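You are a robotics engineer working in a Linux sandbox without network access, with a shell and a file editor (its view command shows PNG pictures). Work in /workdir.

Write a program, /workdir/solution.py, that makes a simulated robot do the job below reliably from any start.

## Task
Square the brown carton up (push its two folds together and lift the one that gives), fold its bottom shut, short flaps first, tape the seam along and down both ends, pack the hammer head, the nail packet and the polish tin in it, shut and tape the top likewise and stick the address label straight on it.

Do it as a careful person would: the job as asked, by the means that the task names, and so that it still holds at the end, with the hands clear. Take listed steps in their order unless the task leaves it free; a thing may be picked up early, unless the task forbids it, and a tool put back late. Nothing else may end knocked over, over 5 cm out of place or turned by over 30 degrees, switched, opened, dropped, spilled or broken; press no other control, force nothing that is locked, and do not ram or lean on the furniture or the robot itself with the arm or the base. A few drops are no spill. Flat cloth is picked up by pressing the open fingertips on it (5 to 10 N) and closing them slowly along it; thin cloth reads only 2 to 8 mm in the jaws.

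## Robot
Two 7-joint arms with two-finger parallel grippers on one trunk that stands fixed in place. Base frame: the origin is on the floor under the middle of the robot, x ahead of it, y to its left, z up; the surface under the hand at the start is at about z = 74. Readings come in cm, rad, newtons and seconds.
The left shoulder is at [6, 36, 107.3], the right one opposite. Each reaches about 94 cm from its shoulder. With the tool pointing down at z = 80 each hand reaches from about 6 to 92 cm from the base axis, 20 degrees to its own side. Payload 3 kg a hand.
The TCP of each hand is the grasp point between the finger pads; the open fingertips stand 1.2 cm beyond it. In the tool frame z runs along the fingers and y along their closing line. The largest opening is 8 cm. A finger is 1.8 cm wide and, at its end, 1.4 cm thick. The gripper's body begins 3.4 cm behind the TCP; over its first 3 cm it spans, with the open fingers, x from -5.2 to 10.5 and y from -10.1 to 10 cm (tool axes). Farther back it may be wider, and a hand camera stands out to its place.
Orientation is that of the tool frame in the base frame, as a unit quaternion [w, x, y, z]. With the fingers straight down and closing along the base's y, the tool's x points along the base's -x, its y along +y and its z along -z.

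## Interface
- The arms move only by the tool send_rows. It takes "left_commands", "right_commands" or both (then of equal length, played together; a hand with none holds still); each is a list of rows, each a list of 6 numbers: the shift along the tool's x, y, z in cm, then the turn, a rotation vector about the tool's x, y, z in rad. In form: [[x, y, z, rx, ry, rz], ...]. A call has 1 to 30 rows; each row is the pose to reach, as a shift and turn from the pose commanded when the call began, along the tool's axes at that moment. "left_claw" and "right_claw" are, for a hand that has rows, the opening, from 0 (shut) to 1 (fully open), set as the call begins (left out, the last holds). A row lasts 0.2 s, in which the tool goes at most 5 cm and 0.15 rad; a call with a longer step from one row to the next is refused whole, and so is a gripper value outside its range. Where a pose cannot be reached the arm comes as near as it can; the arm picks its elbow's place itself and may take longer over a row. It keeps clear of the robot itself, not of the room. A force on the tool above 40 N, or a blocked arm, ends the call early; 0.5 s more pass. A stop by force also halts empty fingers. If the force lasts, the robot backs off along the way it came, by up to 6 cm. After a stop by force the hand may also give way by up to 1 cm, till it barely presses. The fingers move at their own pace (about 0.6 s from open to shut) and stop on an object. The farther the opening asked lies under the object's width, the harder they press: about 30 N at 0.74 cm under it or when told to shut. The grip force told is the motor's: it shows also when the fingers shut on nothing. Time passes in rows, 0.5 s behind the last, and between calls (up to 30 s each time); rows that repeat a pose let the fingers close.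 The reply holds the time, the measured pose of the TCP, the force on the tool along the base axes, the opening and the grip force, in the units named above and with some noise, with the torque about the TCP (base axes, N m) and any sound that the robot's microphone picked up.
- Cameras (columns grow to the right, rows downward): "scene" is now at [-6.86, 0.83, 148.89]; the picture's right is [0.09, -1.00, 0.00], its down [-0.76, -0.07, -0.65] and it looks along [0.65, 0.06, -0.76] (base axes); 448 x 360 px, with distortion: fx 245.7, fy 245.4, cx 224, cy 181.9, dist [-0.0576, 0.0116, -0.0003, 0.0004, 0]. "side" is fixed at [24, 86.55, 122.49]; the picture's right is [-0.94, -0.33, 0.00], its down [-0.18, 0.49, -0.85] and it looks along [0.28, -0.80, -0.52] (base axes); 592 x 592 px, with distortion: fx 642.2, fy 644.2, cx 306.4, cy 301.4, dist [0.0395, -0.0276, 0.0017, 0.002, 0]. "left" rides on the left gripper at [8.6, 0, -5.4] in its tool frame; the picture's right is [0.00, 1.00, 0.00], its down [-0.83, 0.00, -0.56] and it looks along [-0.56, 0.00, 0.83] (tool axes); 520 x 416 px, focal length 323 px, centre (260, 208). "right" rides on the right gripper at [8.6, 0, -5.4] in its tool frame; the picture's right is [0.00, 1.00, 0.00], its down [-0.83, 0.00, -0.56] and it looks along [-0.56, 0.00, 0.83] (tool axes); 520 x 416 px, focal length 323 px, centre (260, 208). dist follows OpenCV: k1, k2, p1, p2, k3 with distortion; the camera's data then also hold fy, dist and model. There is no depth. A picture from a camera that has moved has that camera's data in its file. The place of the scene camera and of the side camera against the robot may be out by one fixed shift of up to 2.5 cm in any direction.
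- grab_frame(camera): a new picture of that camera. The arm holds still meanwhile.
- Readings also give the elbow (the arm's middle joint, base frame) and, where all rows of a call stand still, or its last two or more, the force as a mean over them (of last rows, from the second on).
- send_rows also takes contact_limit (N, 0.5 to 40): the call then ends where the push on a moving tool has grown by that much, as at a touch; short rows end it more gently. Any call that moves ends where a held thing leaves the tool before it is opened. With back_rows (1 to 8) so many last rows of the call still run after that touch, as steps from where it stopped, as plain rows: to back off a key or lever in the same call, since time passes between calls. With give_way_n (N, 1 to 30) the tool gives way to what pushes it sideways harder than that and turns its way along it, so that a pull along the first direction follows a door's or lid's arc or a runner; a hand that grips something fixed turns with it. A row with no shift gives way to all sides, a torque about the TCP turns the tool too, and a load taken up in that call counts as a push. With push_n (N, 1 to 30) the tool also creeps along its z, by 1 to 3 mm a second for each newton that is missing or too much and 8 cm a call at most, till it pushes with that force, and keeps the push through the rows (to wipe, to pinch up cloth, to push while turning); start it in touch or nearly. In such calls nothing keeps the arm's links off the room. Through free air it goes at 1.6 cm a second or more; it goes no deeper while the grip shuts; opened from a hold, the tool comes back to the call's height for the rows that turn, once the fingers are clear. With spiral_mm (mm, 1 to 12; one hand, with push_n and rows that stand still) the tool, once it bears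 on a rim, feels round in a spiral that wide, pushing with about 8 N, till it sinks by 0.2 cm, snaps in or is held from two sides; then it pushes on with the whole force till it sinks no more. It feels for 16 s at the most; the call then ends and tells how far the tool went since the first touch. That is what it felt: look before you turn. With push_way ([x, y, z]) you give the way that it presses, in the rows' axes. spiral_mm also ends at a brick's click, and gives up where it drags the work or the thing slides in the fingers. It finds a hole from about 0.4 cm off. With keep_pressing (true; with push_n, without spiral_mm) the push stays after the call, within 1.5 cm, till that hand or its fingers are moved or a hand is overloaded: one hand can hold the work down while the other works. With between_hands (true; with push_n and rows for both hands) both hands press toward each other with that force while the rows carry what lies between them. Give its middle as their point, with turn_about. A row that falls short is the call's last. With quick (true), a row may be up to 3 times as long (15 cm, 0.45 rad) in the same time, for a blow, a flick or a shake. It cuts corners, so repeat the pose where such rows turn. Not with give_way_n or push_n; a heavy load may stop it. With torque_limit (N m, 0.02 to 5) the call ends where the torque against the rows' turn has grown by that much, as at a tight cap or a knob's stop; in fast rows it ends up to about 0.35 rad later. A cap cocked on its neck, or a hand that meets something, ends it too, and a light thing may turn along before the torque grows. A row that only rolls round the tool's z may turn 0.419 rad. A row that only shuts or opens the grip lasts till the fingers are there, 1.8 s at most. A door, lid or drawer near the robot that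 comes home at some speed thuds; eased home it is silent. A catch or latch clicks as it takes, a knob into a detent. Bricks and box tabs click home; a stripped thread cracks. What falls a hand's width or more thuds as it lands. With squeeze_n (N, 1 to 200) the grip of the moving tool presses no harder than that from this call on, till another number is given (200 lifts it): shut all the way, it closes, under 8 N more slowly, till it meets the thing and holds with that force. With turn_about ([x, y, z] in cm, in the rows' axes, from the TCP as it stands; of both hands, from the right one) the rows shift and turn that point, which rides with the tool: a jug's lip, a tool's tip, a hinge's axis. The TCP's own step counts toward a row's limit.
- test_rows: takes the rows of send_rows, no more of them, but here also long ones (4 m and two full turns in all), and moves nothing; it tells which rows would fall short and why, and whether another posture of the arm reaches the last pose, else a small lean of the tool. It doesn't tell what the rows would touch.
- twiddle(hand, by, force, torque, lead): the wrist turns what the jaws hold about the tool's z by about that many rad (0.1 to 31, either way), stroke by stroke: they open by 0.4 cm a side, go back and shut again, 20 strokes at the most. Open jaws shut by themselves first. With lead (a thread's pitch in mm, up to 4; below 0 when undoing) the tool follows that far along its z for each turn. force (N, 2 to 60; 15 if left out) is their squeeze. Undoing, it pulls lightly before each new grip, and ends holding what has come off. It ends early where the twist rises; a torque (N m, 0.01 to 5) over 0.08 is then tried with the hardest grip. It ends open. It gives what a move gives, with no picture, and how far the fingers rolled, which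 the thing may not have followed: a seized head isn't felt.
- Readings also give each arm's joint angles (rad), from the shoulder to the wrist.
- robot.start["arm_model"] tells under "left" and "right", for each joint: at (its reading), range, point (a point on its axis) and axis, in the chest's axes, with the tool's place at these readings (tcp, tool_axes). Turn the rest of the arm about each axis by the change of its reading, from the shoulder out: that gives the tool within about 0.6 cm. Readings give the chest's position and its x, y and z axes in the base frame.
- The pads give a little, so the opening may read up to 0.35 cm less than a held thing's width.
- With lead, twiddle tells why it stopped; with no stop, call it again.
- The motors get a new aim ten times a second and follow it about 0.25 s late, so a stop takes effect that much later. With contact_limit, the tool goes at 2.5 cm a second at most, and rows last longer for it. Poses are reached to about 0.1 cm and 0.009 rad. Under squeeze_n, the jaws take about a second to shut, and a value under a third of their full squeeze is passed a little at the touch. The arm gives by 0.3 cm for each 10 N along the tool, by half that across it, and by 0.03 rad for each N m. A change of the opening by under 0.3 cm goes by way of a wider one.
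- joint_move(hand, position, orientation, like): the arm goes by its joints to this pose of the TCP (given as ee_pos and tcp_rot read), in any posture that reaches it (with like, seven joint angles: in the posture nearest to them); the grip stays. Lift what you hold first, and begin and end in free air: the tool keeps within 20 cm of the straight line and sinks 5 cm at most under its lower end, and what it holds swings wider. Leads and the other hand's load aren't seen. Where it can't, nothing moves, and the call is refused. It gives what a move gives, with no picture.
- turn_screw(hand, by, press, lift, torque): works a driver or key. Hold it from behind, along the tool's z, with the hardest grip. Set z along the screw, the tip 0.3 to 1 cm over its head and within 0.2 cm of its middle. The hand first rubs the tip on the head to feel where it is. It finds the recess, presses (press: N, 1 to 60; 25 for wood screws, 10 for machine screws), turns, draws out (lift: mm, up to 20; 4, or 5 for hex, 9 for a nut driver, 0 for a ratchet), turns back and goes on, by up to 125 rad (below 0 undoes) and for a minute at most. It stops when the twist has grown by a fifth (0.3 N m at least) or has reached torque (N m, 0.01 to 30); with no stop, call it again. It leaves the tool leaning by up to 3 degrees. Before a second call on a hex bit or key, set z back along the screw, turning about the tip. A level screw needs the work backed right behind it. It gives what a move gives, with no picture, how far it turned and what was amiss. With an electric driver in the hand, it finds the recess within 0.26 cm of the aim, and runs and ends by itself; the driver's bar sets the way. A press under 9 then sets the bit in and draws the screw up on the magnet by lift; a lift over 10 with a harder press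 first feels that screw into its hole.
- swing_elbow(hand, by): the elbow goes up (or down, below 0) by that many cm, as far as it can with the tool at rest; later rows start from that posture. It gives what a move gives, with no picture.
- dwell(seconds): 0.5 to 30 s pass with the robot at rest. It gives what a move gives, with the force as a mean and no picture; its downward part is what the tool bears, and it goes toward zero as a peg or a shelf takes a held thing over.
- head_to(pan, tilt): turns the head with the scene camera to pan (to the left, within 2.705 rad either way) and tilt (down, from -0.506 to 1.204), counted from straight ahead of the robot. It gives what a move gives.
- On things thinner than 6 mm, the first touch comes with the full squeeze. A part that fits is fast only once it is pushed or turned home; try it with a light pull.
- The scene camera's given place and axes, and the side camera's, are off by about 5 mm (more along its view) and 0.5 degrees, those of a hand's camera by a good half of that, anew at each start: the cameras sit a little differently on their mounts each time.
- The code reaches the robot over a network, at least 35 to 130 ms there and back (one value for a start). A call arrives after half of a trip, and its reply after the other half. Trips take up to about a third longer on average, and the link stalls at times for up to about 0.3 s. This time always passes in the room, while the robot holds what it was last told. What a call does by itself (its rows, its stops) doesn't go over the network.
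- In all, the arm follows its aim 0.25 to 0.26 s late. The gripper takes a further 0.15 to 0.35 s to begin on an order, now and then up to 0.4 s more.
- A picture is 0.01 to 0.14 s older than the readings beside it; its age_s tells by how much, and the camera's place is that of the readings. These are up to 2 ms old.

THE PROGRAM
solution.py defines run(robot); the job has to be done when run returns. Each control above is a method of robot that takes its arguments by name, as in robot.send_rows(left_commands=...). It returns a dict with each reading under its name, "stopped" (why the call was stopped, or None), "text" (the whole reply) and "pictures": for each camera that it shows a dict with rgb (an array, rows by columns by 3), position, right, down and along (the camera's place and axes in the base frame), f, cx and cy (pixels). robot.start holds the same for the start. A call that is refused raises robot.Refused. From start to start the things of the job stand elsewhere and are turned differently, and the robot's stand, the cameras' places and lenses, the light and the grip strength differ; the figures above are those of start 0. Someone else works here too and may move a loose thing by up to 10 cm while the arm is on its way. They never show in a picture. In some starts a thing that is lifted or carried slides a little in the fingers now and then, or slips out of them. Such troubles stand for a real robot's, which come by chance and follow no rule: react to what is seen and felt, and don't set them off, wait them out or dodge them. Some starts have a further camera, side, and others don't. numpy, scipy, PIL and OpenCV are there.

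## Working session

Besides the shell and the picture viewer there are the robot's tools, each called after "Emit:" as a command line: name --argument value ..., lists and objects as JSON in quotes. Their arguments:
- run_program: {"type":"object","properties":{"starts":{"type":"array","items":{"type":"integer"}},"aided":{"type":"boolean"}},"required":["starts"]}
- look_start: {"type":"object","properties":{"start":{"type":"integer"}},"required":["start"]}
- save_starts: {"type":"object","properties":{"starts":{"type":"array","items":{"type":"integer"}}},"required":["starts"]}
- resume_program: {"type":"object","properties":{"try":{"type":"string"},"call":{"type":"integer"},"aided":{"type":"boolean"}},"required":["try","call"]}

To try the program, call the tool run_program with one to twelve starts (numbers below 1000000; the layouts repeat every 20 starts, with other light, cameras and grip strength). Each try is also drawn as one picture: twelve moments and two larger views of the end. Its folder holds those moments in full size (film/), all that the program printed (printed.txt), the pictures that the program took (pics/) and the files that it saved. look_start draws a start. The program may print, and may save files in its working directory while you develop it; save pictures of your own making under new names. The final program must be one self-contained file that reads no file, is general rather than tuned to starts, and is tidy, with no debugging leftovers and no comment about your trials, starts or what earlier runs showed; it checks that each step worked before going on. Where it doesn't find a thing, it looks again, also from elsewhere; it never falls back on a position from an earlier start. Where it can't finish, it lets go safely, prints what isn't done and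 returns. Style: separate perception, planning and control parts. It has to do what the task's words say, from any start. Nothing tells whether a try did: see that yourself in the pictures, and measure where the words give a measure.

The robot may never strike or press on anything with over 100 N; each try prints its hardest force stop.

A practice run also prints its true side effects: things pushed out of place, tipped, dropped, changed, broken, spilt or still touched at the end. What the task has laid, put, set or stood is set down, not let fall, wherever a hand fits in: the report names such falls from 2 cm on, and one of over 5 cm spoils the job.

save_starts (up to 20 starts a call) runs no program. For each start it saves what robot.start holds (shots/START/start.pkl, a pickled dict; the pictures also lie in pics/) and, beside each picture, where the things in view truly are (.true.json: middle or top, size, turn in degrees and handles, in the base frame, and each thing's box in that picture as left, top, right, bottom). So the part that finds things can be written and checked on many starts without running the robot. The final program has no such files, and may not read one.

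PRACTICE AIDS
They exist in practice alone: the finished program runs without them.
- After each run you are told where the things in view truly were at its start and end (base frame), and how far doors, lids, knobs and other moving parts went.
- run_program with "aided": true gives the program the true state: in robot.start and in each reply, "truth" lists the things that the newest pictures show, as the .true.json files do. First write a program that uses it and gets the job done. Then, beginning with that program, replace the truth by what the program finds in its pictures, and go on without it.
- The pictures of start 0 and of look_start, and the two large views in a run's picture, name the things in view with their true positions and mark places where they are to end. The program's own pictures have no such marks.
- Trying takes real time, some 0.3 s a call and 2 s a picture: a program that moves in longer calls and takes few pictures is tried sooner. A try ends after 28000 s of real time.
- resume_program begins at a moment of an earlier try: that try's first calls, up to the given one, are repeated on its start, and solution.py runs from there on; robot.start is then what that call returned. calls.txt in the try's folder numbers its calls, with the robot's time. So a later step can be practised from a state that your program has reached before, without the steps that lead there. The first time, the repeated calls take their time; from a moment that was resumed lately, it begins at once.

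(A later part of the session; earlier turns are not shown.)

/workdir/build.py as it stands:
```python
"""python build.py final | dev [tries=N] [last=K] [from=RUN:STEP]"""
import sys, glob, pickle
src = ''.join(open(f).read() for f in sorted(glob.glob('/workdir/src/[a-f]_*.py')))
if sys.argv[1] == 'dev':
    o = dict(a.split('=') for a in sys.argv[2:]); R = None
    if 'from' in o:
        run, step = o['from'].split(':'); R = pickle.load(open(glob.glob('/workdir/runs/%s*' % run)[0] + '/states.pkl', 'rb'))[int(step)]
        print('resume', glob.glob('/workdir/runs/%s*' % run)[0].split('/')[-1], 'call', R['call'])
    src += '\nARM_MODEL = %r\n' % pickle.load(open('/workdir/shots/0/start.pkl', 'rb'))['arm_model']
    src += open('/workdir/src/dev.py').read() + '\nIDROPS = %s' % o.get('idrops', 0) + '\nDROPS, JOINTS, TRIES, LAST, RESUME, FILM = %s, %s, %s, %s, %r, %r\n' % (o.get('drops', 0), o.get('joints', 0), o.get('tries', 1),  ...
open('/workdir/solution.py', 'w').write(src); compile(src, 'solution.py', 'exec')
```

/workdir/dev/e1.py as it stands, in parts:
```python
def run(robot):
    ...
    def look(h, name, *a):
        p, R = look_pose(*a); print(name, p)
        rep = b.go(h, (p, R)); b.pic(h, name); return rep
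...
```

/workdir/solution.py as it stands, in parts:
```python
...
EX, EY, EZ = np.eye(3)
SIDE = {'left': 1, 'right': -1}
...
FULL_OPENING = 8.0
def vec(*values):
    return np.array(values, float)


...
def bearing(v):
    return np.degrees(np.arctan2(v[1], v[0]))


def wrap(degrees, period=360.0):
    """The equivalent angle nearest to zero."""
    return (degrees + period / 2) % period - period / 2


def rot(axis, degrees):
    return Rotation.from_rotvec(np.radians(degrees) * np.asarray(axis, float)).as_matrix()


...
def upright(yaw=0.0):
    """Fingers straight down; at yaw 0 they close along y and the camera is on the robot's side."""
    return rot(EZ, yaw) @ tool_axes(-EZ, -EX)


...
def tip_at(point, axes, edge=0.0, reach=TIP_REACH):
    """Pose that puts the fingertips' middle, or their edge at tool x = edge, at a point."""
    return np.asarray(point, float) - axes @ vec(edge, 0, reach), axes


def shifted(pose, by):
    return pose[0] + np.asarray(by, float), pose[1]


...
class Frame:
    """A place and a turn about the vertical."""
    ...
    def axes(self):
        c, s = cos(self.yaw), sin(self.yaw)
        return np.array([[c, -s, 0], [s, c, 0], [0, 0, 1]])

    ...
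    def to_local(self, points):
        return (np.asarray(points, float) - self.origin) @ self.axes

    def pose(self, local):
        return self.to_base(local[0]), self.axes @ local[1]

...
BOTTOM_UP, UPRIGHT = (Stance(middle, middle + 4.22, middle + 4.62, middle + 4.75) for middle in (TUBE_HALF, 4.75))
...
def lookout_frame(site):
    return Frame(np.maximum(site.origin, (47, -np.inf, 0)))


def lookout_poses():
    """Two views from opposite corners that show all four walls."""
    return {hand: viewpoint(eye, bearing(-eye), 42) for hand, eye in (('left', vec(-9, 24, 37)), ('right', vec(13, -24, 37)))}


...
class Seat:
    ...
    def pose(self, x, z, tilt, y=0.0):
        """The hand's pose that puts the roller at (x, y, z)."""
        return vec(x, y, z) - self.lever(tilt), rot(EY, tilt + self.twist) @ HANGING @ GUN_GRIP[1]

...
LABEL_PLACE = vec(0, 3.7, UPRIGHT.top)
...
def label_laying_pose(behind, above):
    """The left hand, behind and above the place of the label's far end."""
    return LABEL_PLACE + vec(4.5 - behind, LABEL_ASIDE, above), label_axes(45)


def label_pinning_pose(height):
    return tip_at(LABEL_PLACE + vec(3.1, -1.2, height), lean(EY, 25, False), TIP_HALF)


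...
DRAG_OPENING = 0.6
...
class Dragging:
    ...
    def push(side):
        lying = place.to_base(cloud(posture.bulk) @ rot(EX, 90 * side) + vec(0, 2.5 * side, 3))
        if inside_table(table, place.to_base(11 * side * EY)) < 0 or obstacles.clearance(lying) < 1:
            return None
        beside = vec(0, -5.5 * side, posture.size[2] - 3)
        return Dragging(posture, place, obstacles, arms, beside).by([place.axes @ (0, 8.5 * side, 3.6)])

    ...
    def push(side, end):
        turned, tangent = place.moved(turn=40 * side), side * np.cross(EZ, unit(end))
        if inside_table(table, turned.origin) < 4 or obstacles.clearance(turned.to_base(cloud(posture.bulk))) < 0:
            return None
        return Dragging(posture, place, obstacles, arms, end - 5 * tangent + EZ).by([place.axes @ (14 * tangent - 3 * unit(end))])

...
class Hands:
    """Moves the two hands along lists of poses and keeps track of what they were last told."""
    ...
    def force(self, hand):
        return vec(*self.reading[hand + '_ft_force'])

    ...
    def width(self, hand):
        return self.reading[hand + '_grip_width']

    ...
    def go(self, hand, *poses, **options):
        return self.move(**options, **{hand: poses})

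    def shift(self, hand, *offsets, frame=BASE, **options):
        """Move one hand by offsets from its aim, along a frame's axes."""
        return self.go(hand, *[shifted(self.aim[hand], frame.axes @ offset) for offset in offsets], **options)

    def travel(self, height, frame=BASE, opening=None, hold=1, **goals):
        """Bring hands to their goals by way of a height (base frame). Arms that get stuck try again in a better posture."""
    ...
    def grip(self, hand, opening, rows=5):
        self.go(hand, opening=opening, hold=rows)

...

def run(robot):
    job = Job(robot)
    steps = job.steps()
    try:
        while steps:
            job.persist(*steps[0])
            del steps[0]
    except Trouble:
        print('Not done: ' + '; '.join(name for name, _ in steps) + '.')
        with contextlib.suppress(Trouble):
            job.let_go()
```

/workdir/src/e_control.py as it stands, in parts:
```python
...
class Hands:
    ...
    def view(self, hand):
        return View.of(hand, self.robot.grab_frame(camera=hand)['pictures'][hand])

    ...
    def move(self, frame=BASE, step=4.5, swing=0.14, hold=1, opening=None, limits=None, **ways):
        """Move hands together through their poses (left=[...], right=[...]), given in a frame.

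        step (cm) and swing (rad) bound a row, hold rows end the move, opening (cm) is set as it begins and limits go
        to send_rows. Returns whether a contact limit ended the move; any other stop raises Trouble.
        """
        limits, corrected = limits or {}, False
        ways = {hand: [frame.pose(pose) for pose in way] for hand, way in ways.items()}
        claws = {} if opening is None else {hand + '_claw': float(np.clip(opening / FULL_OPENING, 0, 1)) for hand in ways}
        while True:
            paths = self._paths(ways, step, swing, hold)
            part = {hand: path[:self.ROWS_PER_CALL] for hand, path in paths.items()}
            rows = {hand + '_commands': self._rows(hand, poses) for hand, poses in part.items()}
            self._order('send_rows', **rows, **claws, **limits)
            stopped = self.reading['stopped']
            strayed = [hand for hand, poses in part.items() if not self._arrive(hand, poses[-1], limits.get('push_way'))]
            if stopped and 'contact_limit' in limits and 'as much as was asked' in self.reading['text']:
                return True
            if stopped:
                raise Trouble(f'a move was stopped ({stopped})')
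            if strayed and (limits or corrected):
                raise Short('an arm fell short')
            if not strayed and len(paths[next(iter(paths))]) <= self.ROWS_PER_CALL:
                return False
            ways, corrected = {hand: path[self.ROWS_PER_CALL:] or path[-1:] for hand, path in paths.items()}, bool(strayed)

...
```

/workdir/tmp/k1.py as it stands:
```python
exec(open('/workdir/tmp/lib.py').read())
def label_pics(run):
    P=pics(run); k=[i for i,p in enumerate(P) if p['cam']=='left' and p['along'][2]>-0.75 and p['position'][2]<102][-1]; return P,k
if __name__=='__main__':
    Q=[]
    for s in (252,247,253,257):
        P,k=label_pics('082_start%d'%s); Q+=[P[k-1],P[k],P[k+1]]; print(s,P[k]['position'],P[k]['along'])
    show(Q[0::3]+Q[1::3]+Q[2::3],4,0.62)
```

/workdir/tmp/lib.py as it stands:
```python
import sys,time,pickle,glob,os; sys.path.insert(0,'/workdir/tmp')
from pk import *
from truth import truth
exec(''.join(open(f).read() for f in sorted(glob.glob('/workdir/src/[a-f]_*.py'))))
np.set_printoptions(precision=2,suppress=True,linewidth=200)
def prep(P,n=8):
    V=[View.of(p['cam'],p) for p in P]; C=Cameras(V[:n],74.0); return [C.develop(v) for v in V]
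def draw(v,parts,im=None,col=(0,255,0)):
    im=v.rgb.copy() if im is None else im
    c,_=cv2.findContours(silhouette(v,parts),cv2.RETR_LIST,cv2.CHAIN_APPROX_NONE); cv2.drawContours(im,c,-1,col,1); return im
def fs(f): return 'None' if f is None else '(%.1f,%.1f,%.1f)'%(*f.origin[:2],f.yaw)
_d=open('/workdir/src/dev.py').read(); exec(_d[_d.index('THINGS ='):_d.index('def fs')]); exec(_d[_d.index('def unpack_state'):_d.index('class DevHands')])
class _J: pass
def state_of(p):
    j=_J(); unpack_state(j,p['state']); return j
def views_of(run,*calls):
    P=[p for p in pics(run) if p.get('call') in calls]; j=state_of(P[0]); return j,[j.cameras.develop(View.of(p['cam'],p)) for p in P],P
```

View /workdir/tmp/m1.png

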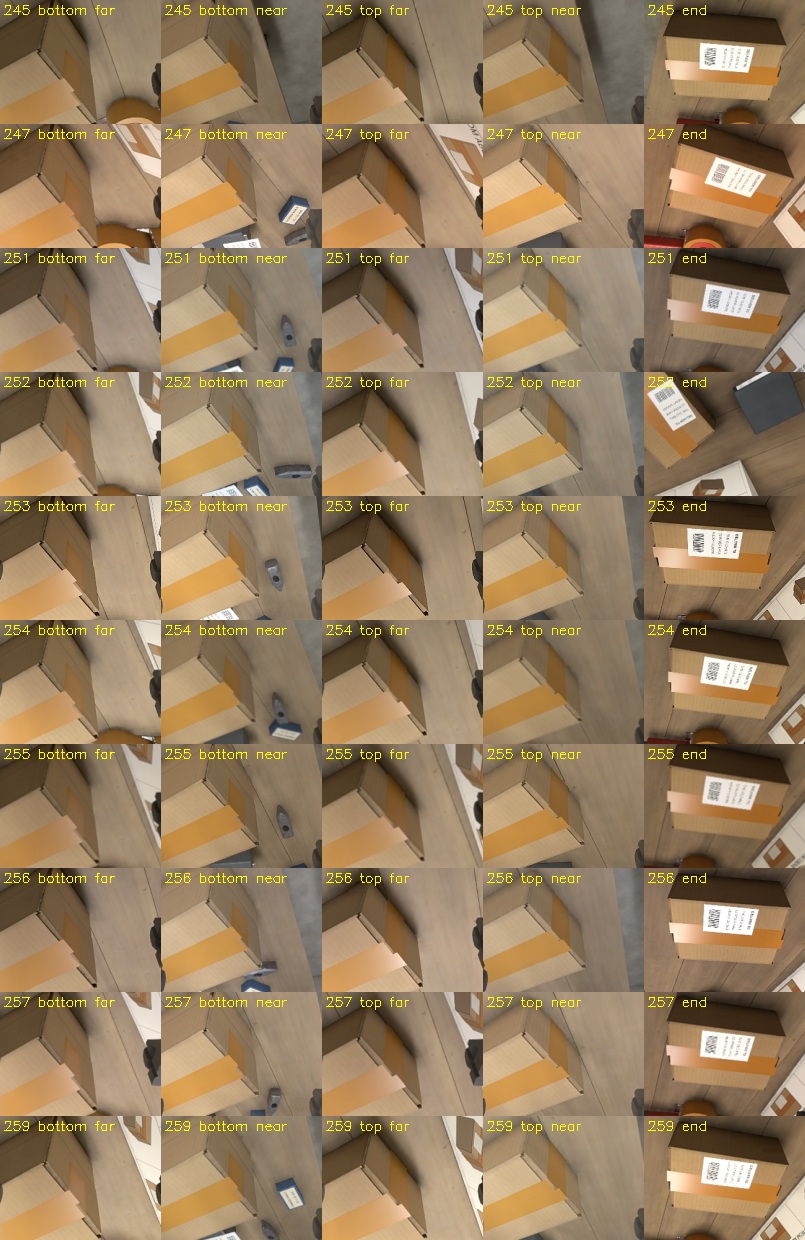

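View /workdir/tmp/m.png

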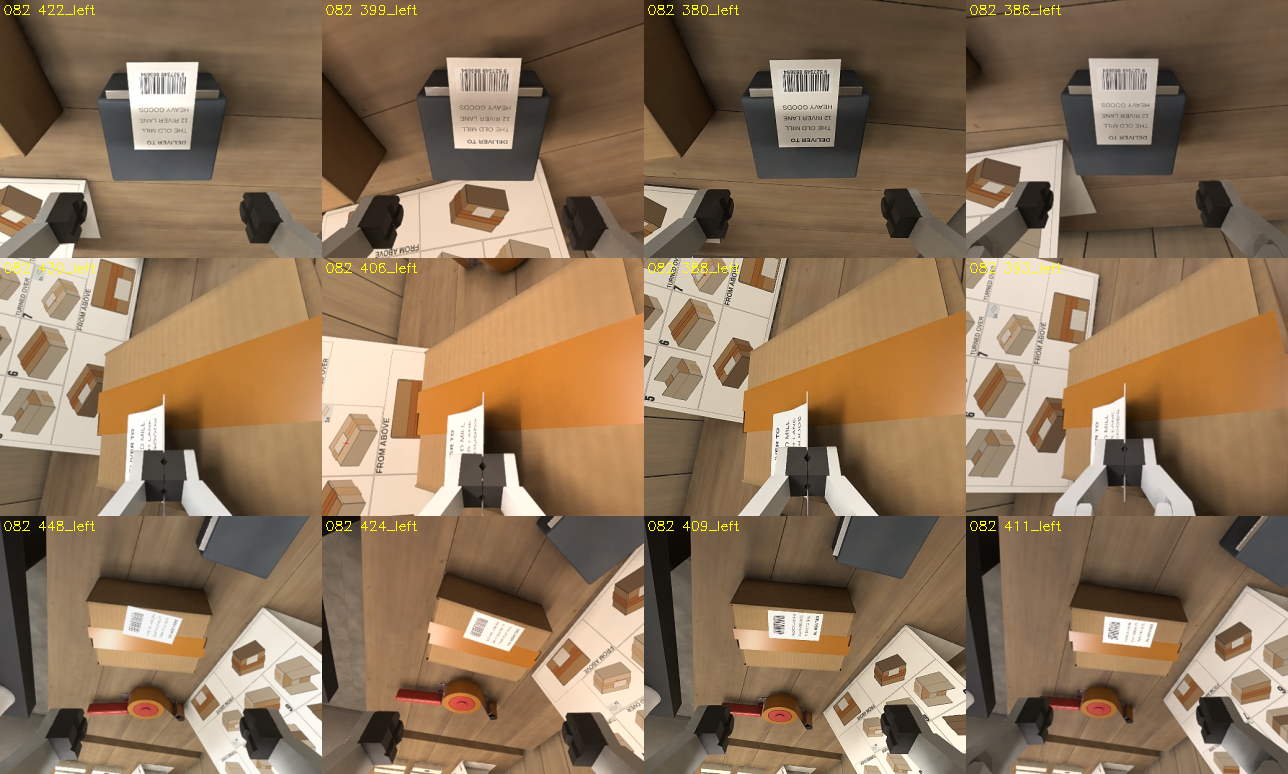

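```bash
cd /workdir && cat > tmp/k2.py <<'E'
exec(open('/workdir/tmp/k1.py').read().split("if __name__")[0])
for s in sys.argv[1:]:
    P,k=label_pics(s); C=[int(l.split()[0]) for l in open('runs/%s/calls.txt'%s) if 'grab_frame' in l]
    for p,c in zip(P[::-1],C[::-1]): p['call']=c
    print(s,'feeder',P[k-1]['call'],'label',P[k]['call'],'end',P[k+1]['call']); print(''.join(open('runs/%s/calls.txt'%s).readlines()[P[k-1]['call']-1:P[k+1]['call']]).replace('\n','; ').replace('send_rows',''))
E
python tmp/k2.py 082_start252 082_start247 082_start253
```

```text
082_start252 feeder 376 label 383 end 401
376 1030.7 s grab_frame; 377 1034.8 s ; 378 1036.8 s ; 379 1039.3 s ; 380 1044.9 s ; 381 1047.3 s ; 382 1050.9 s ; 383 1051.0 s grab_frame; 384 1053.2 s ; 385 1054.8 s ; 386 1056.4 s ; 387 1058.2 s ; 388 1062.3 s ; 389 1063.7 s ; 390 1065.0 s ; 391 1069.8 s ; 392 1073.2 s ; 393 1074.8 s ; 394 1076.6 s ; 395 1078.2 s ; 396 1080.0 s ; 397 1081.7 s ; 398 1083.5 s ; 399 1085.0 s ; 400 1089.7 s ; 401 1089.8 s grab_frame; 
082_start247 feeder 353 label 360 end 377
353 962.1 s grab_frame; 354 966.3 s ; 355 968.2 s ; 356 971.2 s ; 357 976.8 s ; 358 979.2 s ; 359 982.8 s ; 360 982.9 s grab_frame; 361 985.1 s ; 362 986.6 s ; 363 988.2 s ; 364 990.0 s ; 365 994.0 s ; 366 995.4 s ; 367 1000.8 s ; 368 1004.1 s ; 369 1005.7 s ; 370 1007.5 s ; 371 1009.1 s ; 372 1010.9 s ; 373 1012.4 s ; 374 1014.2 s ; 375 1015.8 s ; 376 1020.4 s ; 377 1020.5 s grab_frame; 
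082_start253 feeder 334 label 342 end 362
334 919.6 s grab_frame; 335 923.0 s ; 336 924.6 s ; 337 926.5 s ; 338 928.9 s ; 339 934.5 s ; 340 936.8 s ; 341 940.4 s ; 342 940.5 s grab_frame; 343 942.8 s ; 344 944.4 s ; 345 945.9 s ; 346 947.7 s ; 347 951.6 s ; 348 953.0 s ; 349 955.6 s ; 350 956.4 s ; 351 960.0 s joint_move; 352 961.4 s ; 353 965.1 s ; 354 966.6 s ; 355 968.4 s ; 356 970.0 s ; 357 971.7 s ; 358 973.3 s ; 359 975.1 s ; 360 976.6 s ; 361 981.2 s ; 362 981.2 s grab_frame; 
```

```bash
cd /workdir && cat > tmp/lab.py <<'E'
import sys
src=open('/workdir/bak/solution_082.py').read().split('def run(robot):')[0]
head='''
def run(robot):
    np.set_printoptions(precision=2, suppress=True)
    hands = H = Hands(robot); P = H.pose('left'); L = label_laying_pose(7.8, 3.5); yaw = bearing((P[1] @ L[1].T)[:, 0])
    frame = Frame(P[0] - rot(EZ, yaw) @ L[0], yaw); frame = Frame(vec(*frame.origin[:2], 74), yaw); height = 74 + 9.5 + 9
    def tell(name, cam='left'):
        r = robot.grab_frame(camera=cam); T = r.get('truth') or []; T = T['things'] if isinstance(T, dict) else T
        l = [t for t in T if t['name'] == 'address label']
        print(name, [(frame.to_local(t['centre']), round(wrap(t['yaw'] + 90 - yaw), 1)) for t in l], *[(h[0], frame.to_local(H.pose(h)[0]), frame.axes.T @ H.force(h)) for h in SIDE], H.width('left'))
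'''.replace("print(name, ","say(name, ")
open('/workdir/solution.py','w').write(src+"def say(*a): print(' '.join(map(str,a)).replace('array','').replace('np.float64','').replace('  ',' '))\n"+head+open(sys.argv[1]).read())
E
cat > tmp/l0.txt <<'E'
    tell('start')
    hands.travel(height, frame, DRAG_OPENING, right=shifted(label_pinning_pose(5), (0, -2, 0)))
    hands.go('right', label_pinning_pose(0.8), frame=frame, step=1.5); tell('over')
    hands.push(6, keep=True, right=[]); tell('pinned')
    hands.grip('left', 1.6, 4); tell('opened')
    hands.shift('left', (-1, 0.5, 0), (-2.5, 1.5, 0), (-4, 4, 1), frame=frame, step=0.4); tell('withdrawn')
    hands.shift('right', 4 * EZ, step=1.5); tell('unpinned'); tell('', 'right')
    hands.travel(height, lookout_frame(frame), FULL_OPENING, left=lookout_poses()['left']); tell('away')
    for x in (3.3, 1.1, -1.1, -3.3):
        hands.travel(frame.origin[2] + UPRIGHT.top + 5, frame, 1.6, right=tip_at(LABEL_PLACE + vec(x, 0, 0.6), upright()))
        hands.push(6, right=[]); tell(x, 'right')
E
python tmp/lab.py tmp/l0.txt
```

```text
(no output)
```

Emit:
resume_program --try "082_start252" --call 382 --aided true

```text
start 252: the program ran to its end; ended at 1087 s after 28 calls; force stops 0; side effects: order label is still touched; picture: runs/083_start252/film.png
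truly, at the start (base frame, cm): brown carton middle [38.1, 10.9, 74.2], turned -68.0 degrees; hammer head middle [29.8, 37.6, 75.5], turned -22.0 degrees; brown carton inside top [34.5, 9.4, 81.3], turned -68.0 degrees; nail packet middle [40.5, 38.9, 75.4], turned -82.0 degrees; polish tin middle [42.2, -39.0, 75.6], turned -160.0 degrees; address label middle [47.5, 32.0, 81.5], turned -87.0 degrees; leaflet middle [75.1, -0.9, 87.3], turned -90.0 degrees; label feeder middle [51.3, 32.2, 77.7], turned -87.0 degrees; brown carton back top flap middle [50.9, 1.0, 75.1], turned to 0.0 degrees (shut 90.0, open 0.0); brown carton back wall middle [43.4, -2.1, 75.1], turned to 178.0 degrees (shut 90.0, open 0.0); red tape gun middle [47.4, -21.6, 76.9], turned 10.0 degrees; brown carton back bottom flap middle [35.8, -5.1, 75.1], turned to 0.0 degrees (shut 90.0, open 0.0); brown carton front top flap middle [45.7, 13.9, 74.2], turned to 0.0 degrees (shut 90.0, open 0.0); brown carton left top flap middle [44.2, 16.6, 74.8], turned to 0.0 degrees (shut 90.0, open 0.0); brown carton left wall middle [37.0, 13.7, 74.8], turned to 2.0 degrees (shut 90.0, open 0.0); brown carton front bottom flap middle [30.6, 7.9, 74.2], turned to 0.0 degrees (shut 90.0, open 0.0)
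truly, at the end (base frame, cm): brown carton middle [46.2, 2.8, 78.7], turned -167.0 degrees; hammer head middle [46.7, 12.8, 76.2], turned -168.0 degrees; brown carton inside top [44.5, 9.8, 74.8], turned -167.0 degrees; nail packet middle [47.8, 8.9, 76.1], turned 13.0 degrees; polish tin middle [40.6, 8.5, 76.3], turned 35.0 degrees; address label middle [43.4, 13.4, 83.5], turned -79.0 degrees; brown carton back top flap middle [43.1, 13.2, 83.3], turned to 90.3 degrees (shut 90.0, open 0.0); brown carton right top flap middle [37.8, 8.4, 82.9], turned to 89.9 degrees (shut 90.0, open 0.0); brown carton back wall middle [42.3, 16.7, 78.7], turned to 92.6 degrees (shut 90.0, open 0.0); brown carton front top flap middle [45.3, 6.3, 83.3], turned to 90.2 degrees (shut 90.0, open 0.0); brown carton right wall middle [34.3, 7.5, 78.7], turned to 87.4 degrees (shut 90.0, open 0.0); brown carton left top flap middle [50.7, 11.1, 82.9], turned to 89.9 degrees (shut 90.0, open 0.0); brown carton back bottom flap middle [43.1, 13.2, 74.2], turned to 90.0 degrees (shut 90.0, open 0.0); brown carton front bottom flap middle [45.3, 6.3, 74.2], turned to 90.0 degrees (shut 90.0, open 0.0); brown carton left bottom flap middle [50.7, 11.1, 74.5], turned to 89.6 degrees (shut 90.0, open 0.0); brown carton left wall middle [54.2, 12.1, 78.7], turned to 87.4 degrees (shut 90.0, open 0.0)
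truly, parts that move: brown carton back top flap turns from 90 (shut) to 0 (open) degrees: 0 at the start, -157.9 to 90.3 on the way, 90.3 at the end; brown carton back wall turns from 90 (shut) to 0 (open) degrees: 178 at the start, 45 to 178 on the way, 92.6 at the end; brown carton back bottom flap turns from 90 (shut) to 0 (open) degrees: 0 at the start, -0.3 to 90.5 on the way, 90 at the end; brown carton front top flap turns from 90 (shut) to 0 (open) degrees: 0 at the start, -155 to 90.6 on the way, 90.2 at the end; brown carton left top flap turns from 90 (shut) to 0 (open) degrees: 0 at the start, 0 to 135.9 on the way, 89.9 at the end; brown carton left wall turns from 90 (shut) to 0 (open) degrees: 2 at the start, 2 to 135 on the way, 87.4 at the end; brown carton front bottom flap turns from 90 (shut) to 0 (open) degrees: 0 at the start, 0 to 90.5 on the way, 90 at the end; brown carton left bottom flap turns from 90 (shut) to 0 (open) degrees: 0 at the start, 0 to 158.2 on the way, 89.6 at the end
start [(([ 0.63, 3.7 , 11.3 ]), (0.0))] ('l', ([-3.3 , 4.9 , 13.08]), ([ 0.1 , -0.43, 0.3 ])) ('r', ([-16.27, -9.54, 23.59]), ([ 0.01, -0.41, -0.1 ])) 0.03
over [(([ 0.63, 3.7 , 11.3 ]), (-1.0))] ('l', ([-3.29, 4.91, 13.08]), ([ 0.04, 0.19, -0.5 ])) ('r', ([ 2.9 , 2.83, 11.67]), ([ 0.38, 0.32, -0.6 ])) 0.03
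pinned [(([ 0.53, 3.72, 11.2 ]), (-1.0))] ('l', ([-3.3 , 4.89, 13.06]), ([-0.58, -0.28, -1.8 ])) ('r', ([ 2.95, 2.82, 11.04]), ([-2.26, -1.33, 5.7 ])) 0.03
opened [(([ 0.39, 3.55, 11. ]), (-3.0))] ('l', ([-3.31, 4.89, 13.07]), ([ 0.57, -0.64, 0.6 ])) ('r', ([ 2.97, 2.83, 11. ]), ([ 0.45, -0.72, 6.7 ])) 1.63
withdrawn [(([-0.07, 3.76, 9.9 ]), (-3.0))] ('l', ([-7.35, 8.79, 13.99]), ([ 0.9, -0.1, -0.3])) ('r', ([ 2.96, 2.83, 11. ]), ([-0.49, -0.81, 6.7 ])) 1.63
unpinned [(([-0.07, 3.76, 9.5 ]), (-2.0))] ('l', ([-7.34, 8.79, 13.99]), ([-1.21, 0.07, 0.1 ])) ('r', ([ 3. , 2.71, 14.74]), ([-0.18, -0.78, 0.5 ])) 1.63
 [(([-0.07, 3.76, 9.5 ]), (-2.0))] ('l', ([-7.34, 8.79, 13.99]), ([-1.21, 0.07, 0.1 ])) ('r', ([ 3. , 2.71, 14.74]), ([-0.18, -0.78, 0.5 ])) 1.63
away [(([-0.07, 3.76, 9.5 ]), (-2.0))] ('l', ([ 0.54, 15.68, 33.03]), ([ 0.13, 0.58, -0.1 ])) ('r', ([ 2.99, 2.72, 14.74]), ([-0.28, 0.58, -0.1 ])) 8.02
3.3 [(([-0.07, 3.76, 9.5 ]), (-2.0))] ('l', ([ 0.53, 15.68, 33.05]), ([ 0.29, -0.07, 0.7 ])) ('r', ([ 3.08, 3.75, 10.73]), ([-2.11, -2.49, 6.3 ])) 8.02
1.1 [(([-0.07, 3.76, 9.5 ]), (-2.0))] ('l', ([ 0.53, 15.7 , 33.05]), ([ 0.16, 0.68, -0.1 ])) ('r', ([ 1.14, 3.69, 10.75]), ([-2.2 , -1.54, 7.1 ])) 8.02
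-1.1 [(([-0.07, 3.76, 9.5 ]), (-2.0))] ('l', ([ 0.54, 15.69, 33.05]), ([ 0.47, -0.62, 0. ])) ('r', ([-0.98, 3.67, 10.74]), ([-0.47, 0.62, 5.6 ])) 8.02
-3.3 [(([-0.07, 3.76, 9.5 ]), (-2.0))] ('l', ([ 0.53, 15.68, 33.05]), ([0.22, 0.05, 0.9 ])) ('r', ([-3.35, 3.65, 10.73]), ([-2.76, -1.72, 6. ])) 8.02
```

```bash
cd /workdir && cp solution.py tmp/probe_last.py && python build.py final && cmp solution.py bak/solution_082.py && echo same && wc solution.py src/* && cat tmp/lab.py && cat tmp/l0.txt
```

```text
same
  2287  13619 116395 solution.py
   158    638   5244 src/a_geometry.py
   199   1297  10100 src/b_models.py
   404   2325  20619 src/c_perception.py
   575   4059  29952 src/d_planning.py
   122   1143   9528 src/dev.py
   175    953   8559 src/e_control.py
   776   4347  41921 src/f_job.py
  4696  28381 242318 total
import sys
src=open('/workdir/bak/solution_082.py').read().split('def run(robot):')[0]
head='''
def run(robot):
    np.set_printoptions(precision=2, suppress=True)
    hands = H = Hands(robot); P = H.pose('left'); L = label_laying_pose(7.8, 3.5); yaw = bearing((P[1] @ L[1].T)[:, 0])
    frame = Frame(P[0] - rot(EZ, yaw) @ L[0], yaw); frame = Frame(vec(*frame.origin[:2], 74), yaw); height = 74 + 9.5 + 9
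    def tell(name, cam='left'):
        r = robot.grab_frame(camera=cam); T = r.get('truth') or []; T = T['things'] if isinstance(T, dict) else T
        l = [t for t in T if t['name'] == 'address label']
        print(name, [(frame.to_local(t['centre']), round(wrap(t['yaw'] + 90 - yaw), 1)) for t in l], *[(h[0], frame.to_local(H.pose(h)[0]), frame.axes.T @ H.force(h)) for h in SIDE], H.width('left'))
'''.replace("print(name, ","say(name, ")
open('/workdir/solution.py','w').write(src+"def say(*a): print(' '.join(map(str,a)).replace('array','').replace('np.float64','').replace('  ',' '))\n"+head+open(sys.argv[1]).read())
    tell('start')
    hands.travel(height, frame, DRAG_OPENING, right=shifted(label_pinning_pose(5), (0, -2, 0)))
    hands.go('right', label_pinning_pose(0.8), frame=frame, step=1.5); tell('over')
    hands.push(6, keep=True, right=[]); tell('pinned')
    hands.grip('left', 1.6, 4); tell('opened')
    hands.shift('left', (-1, 0.5, 0), (-2.5, 1.5, 0), (-4, 4, 1), frame=frame, step=0.4); tell('withdrawn')
    hands.shift('right', 4 * EZ, step=1.5); tell('unpinned'); tell('', 'right')
    hands.travel(height, lookout_frame(frame), FULL_OPENING, left=lookout_poses()['left']); tell('away')
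    for x in (3.3, 1.1, -1.1, -3.3):
        hands.travel(frame.origin[2] + UPRIGHT.top + 5, frame, 1.6, right=tip_at(LABEL_PLACE + vec(x, 0, 0.6), upright()))
        hands.push(6, right=[]); tell(x, 'right')
```

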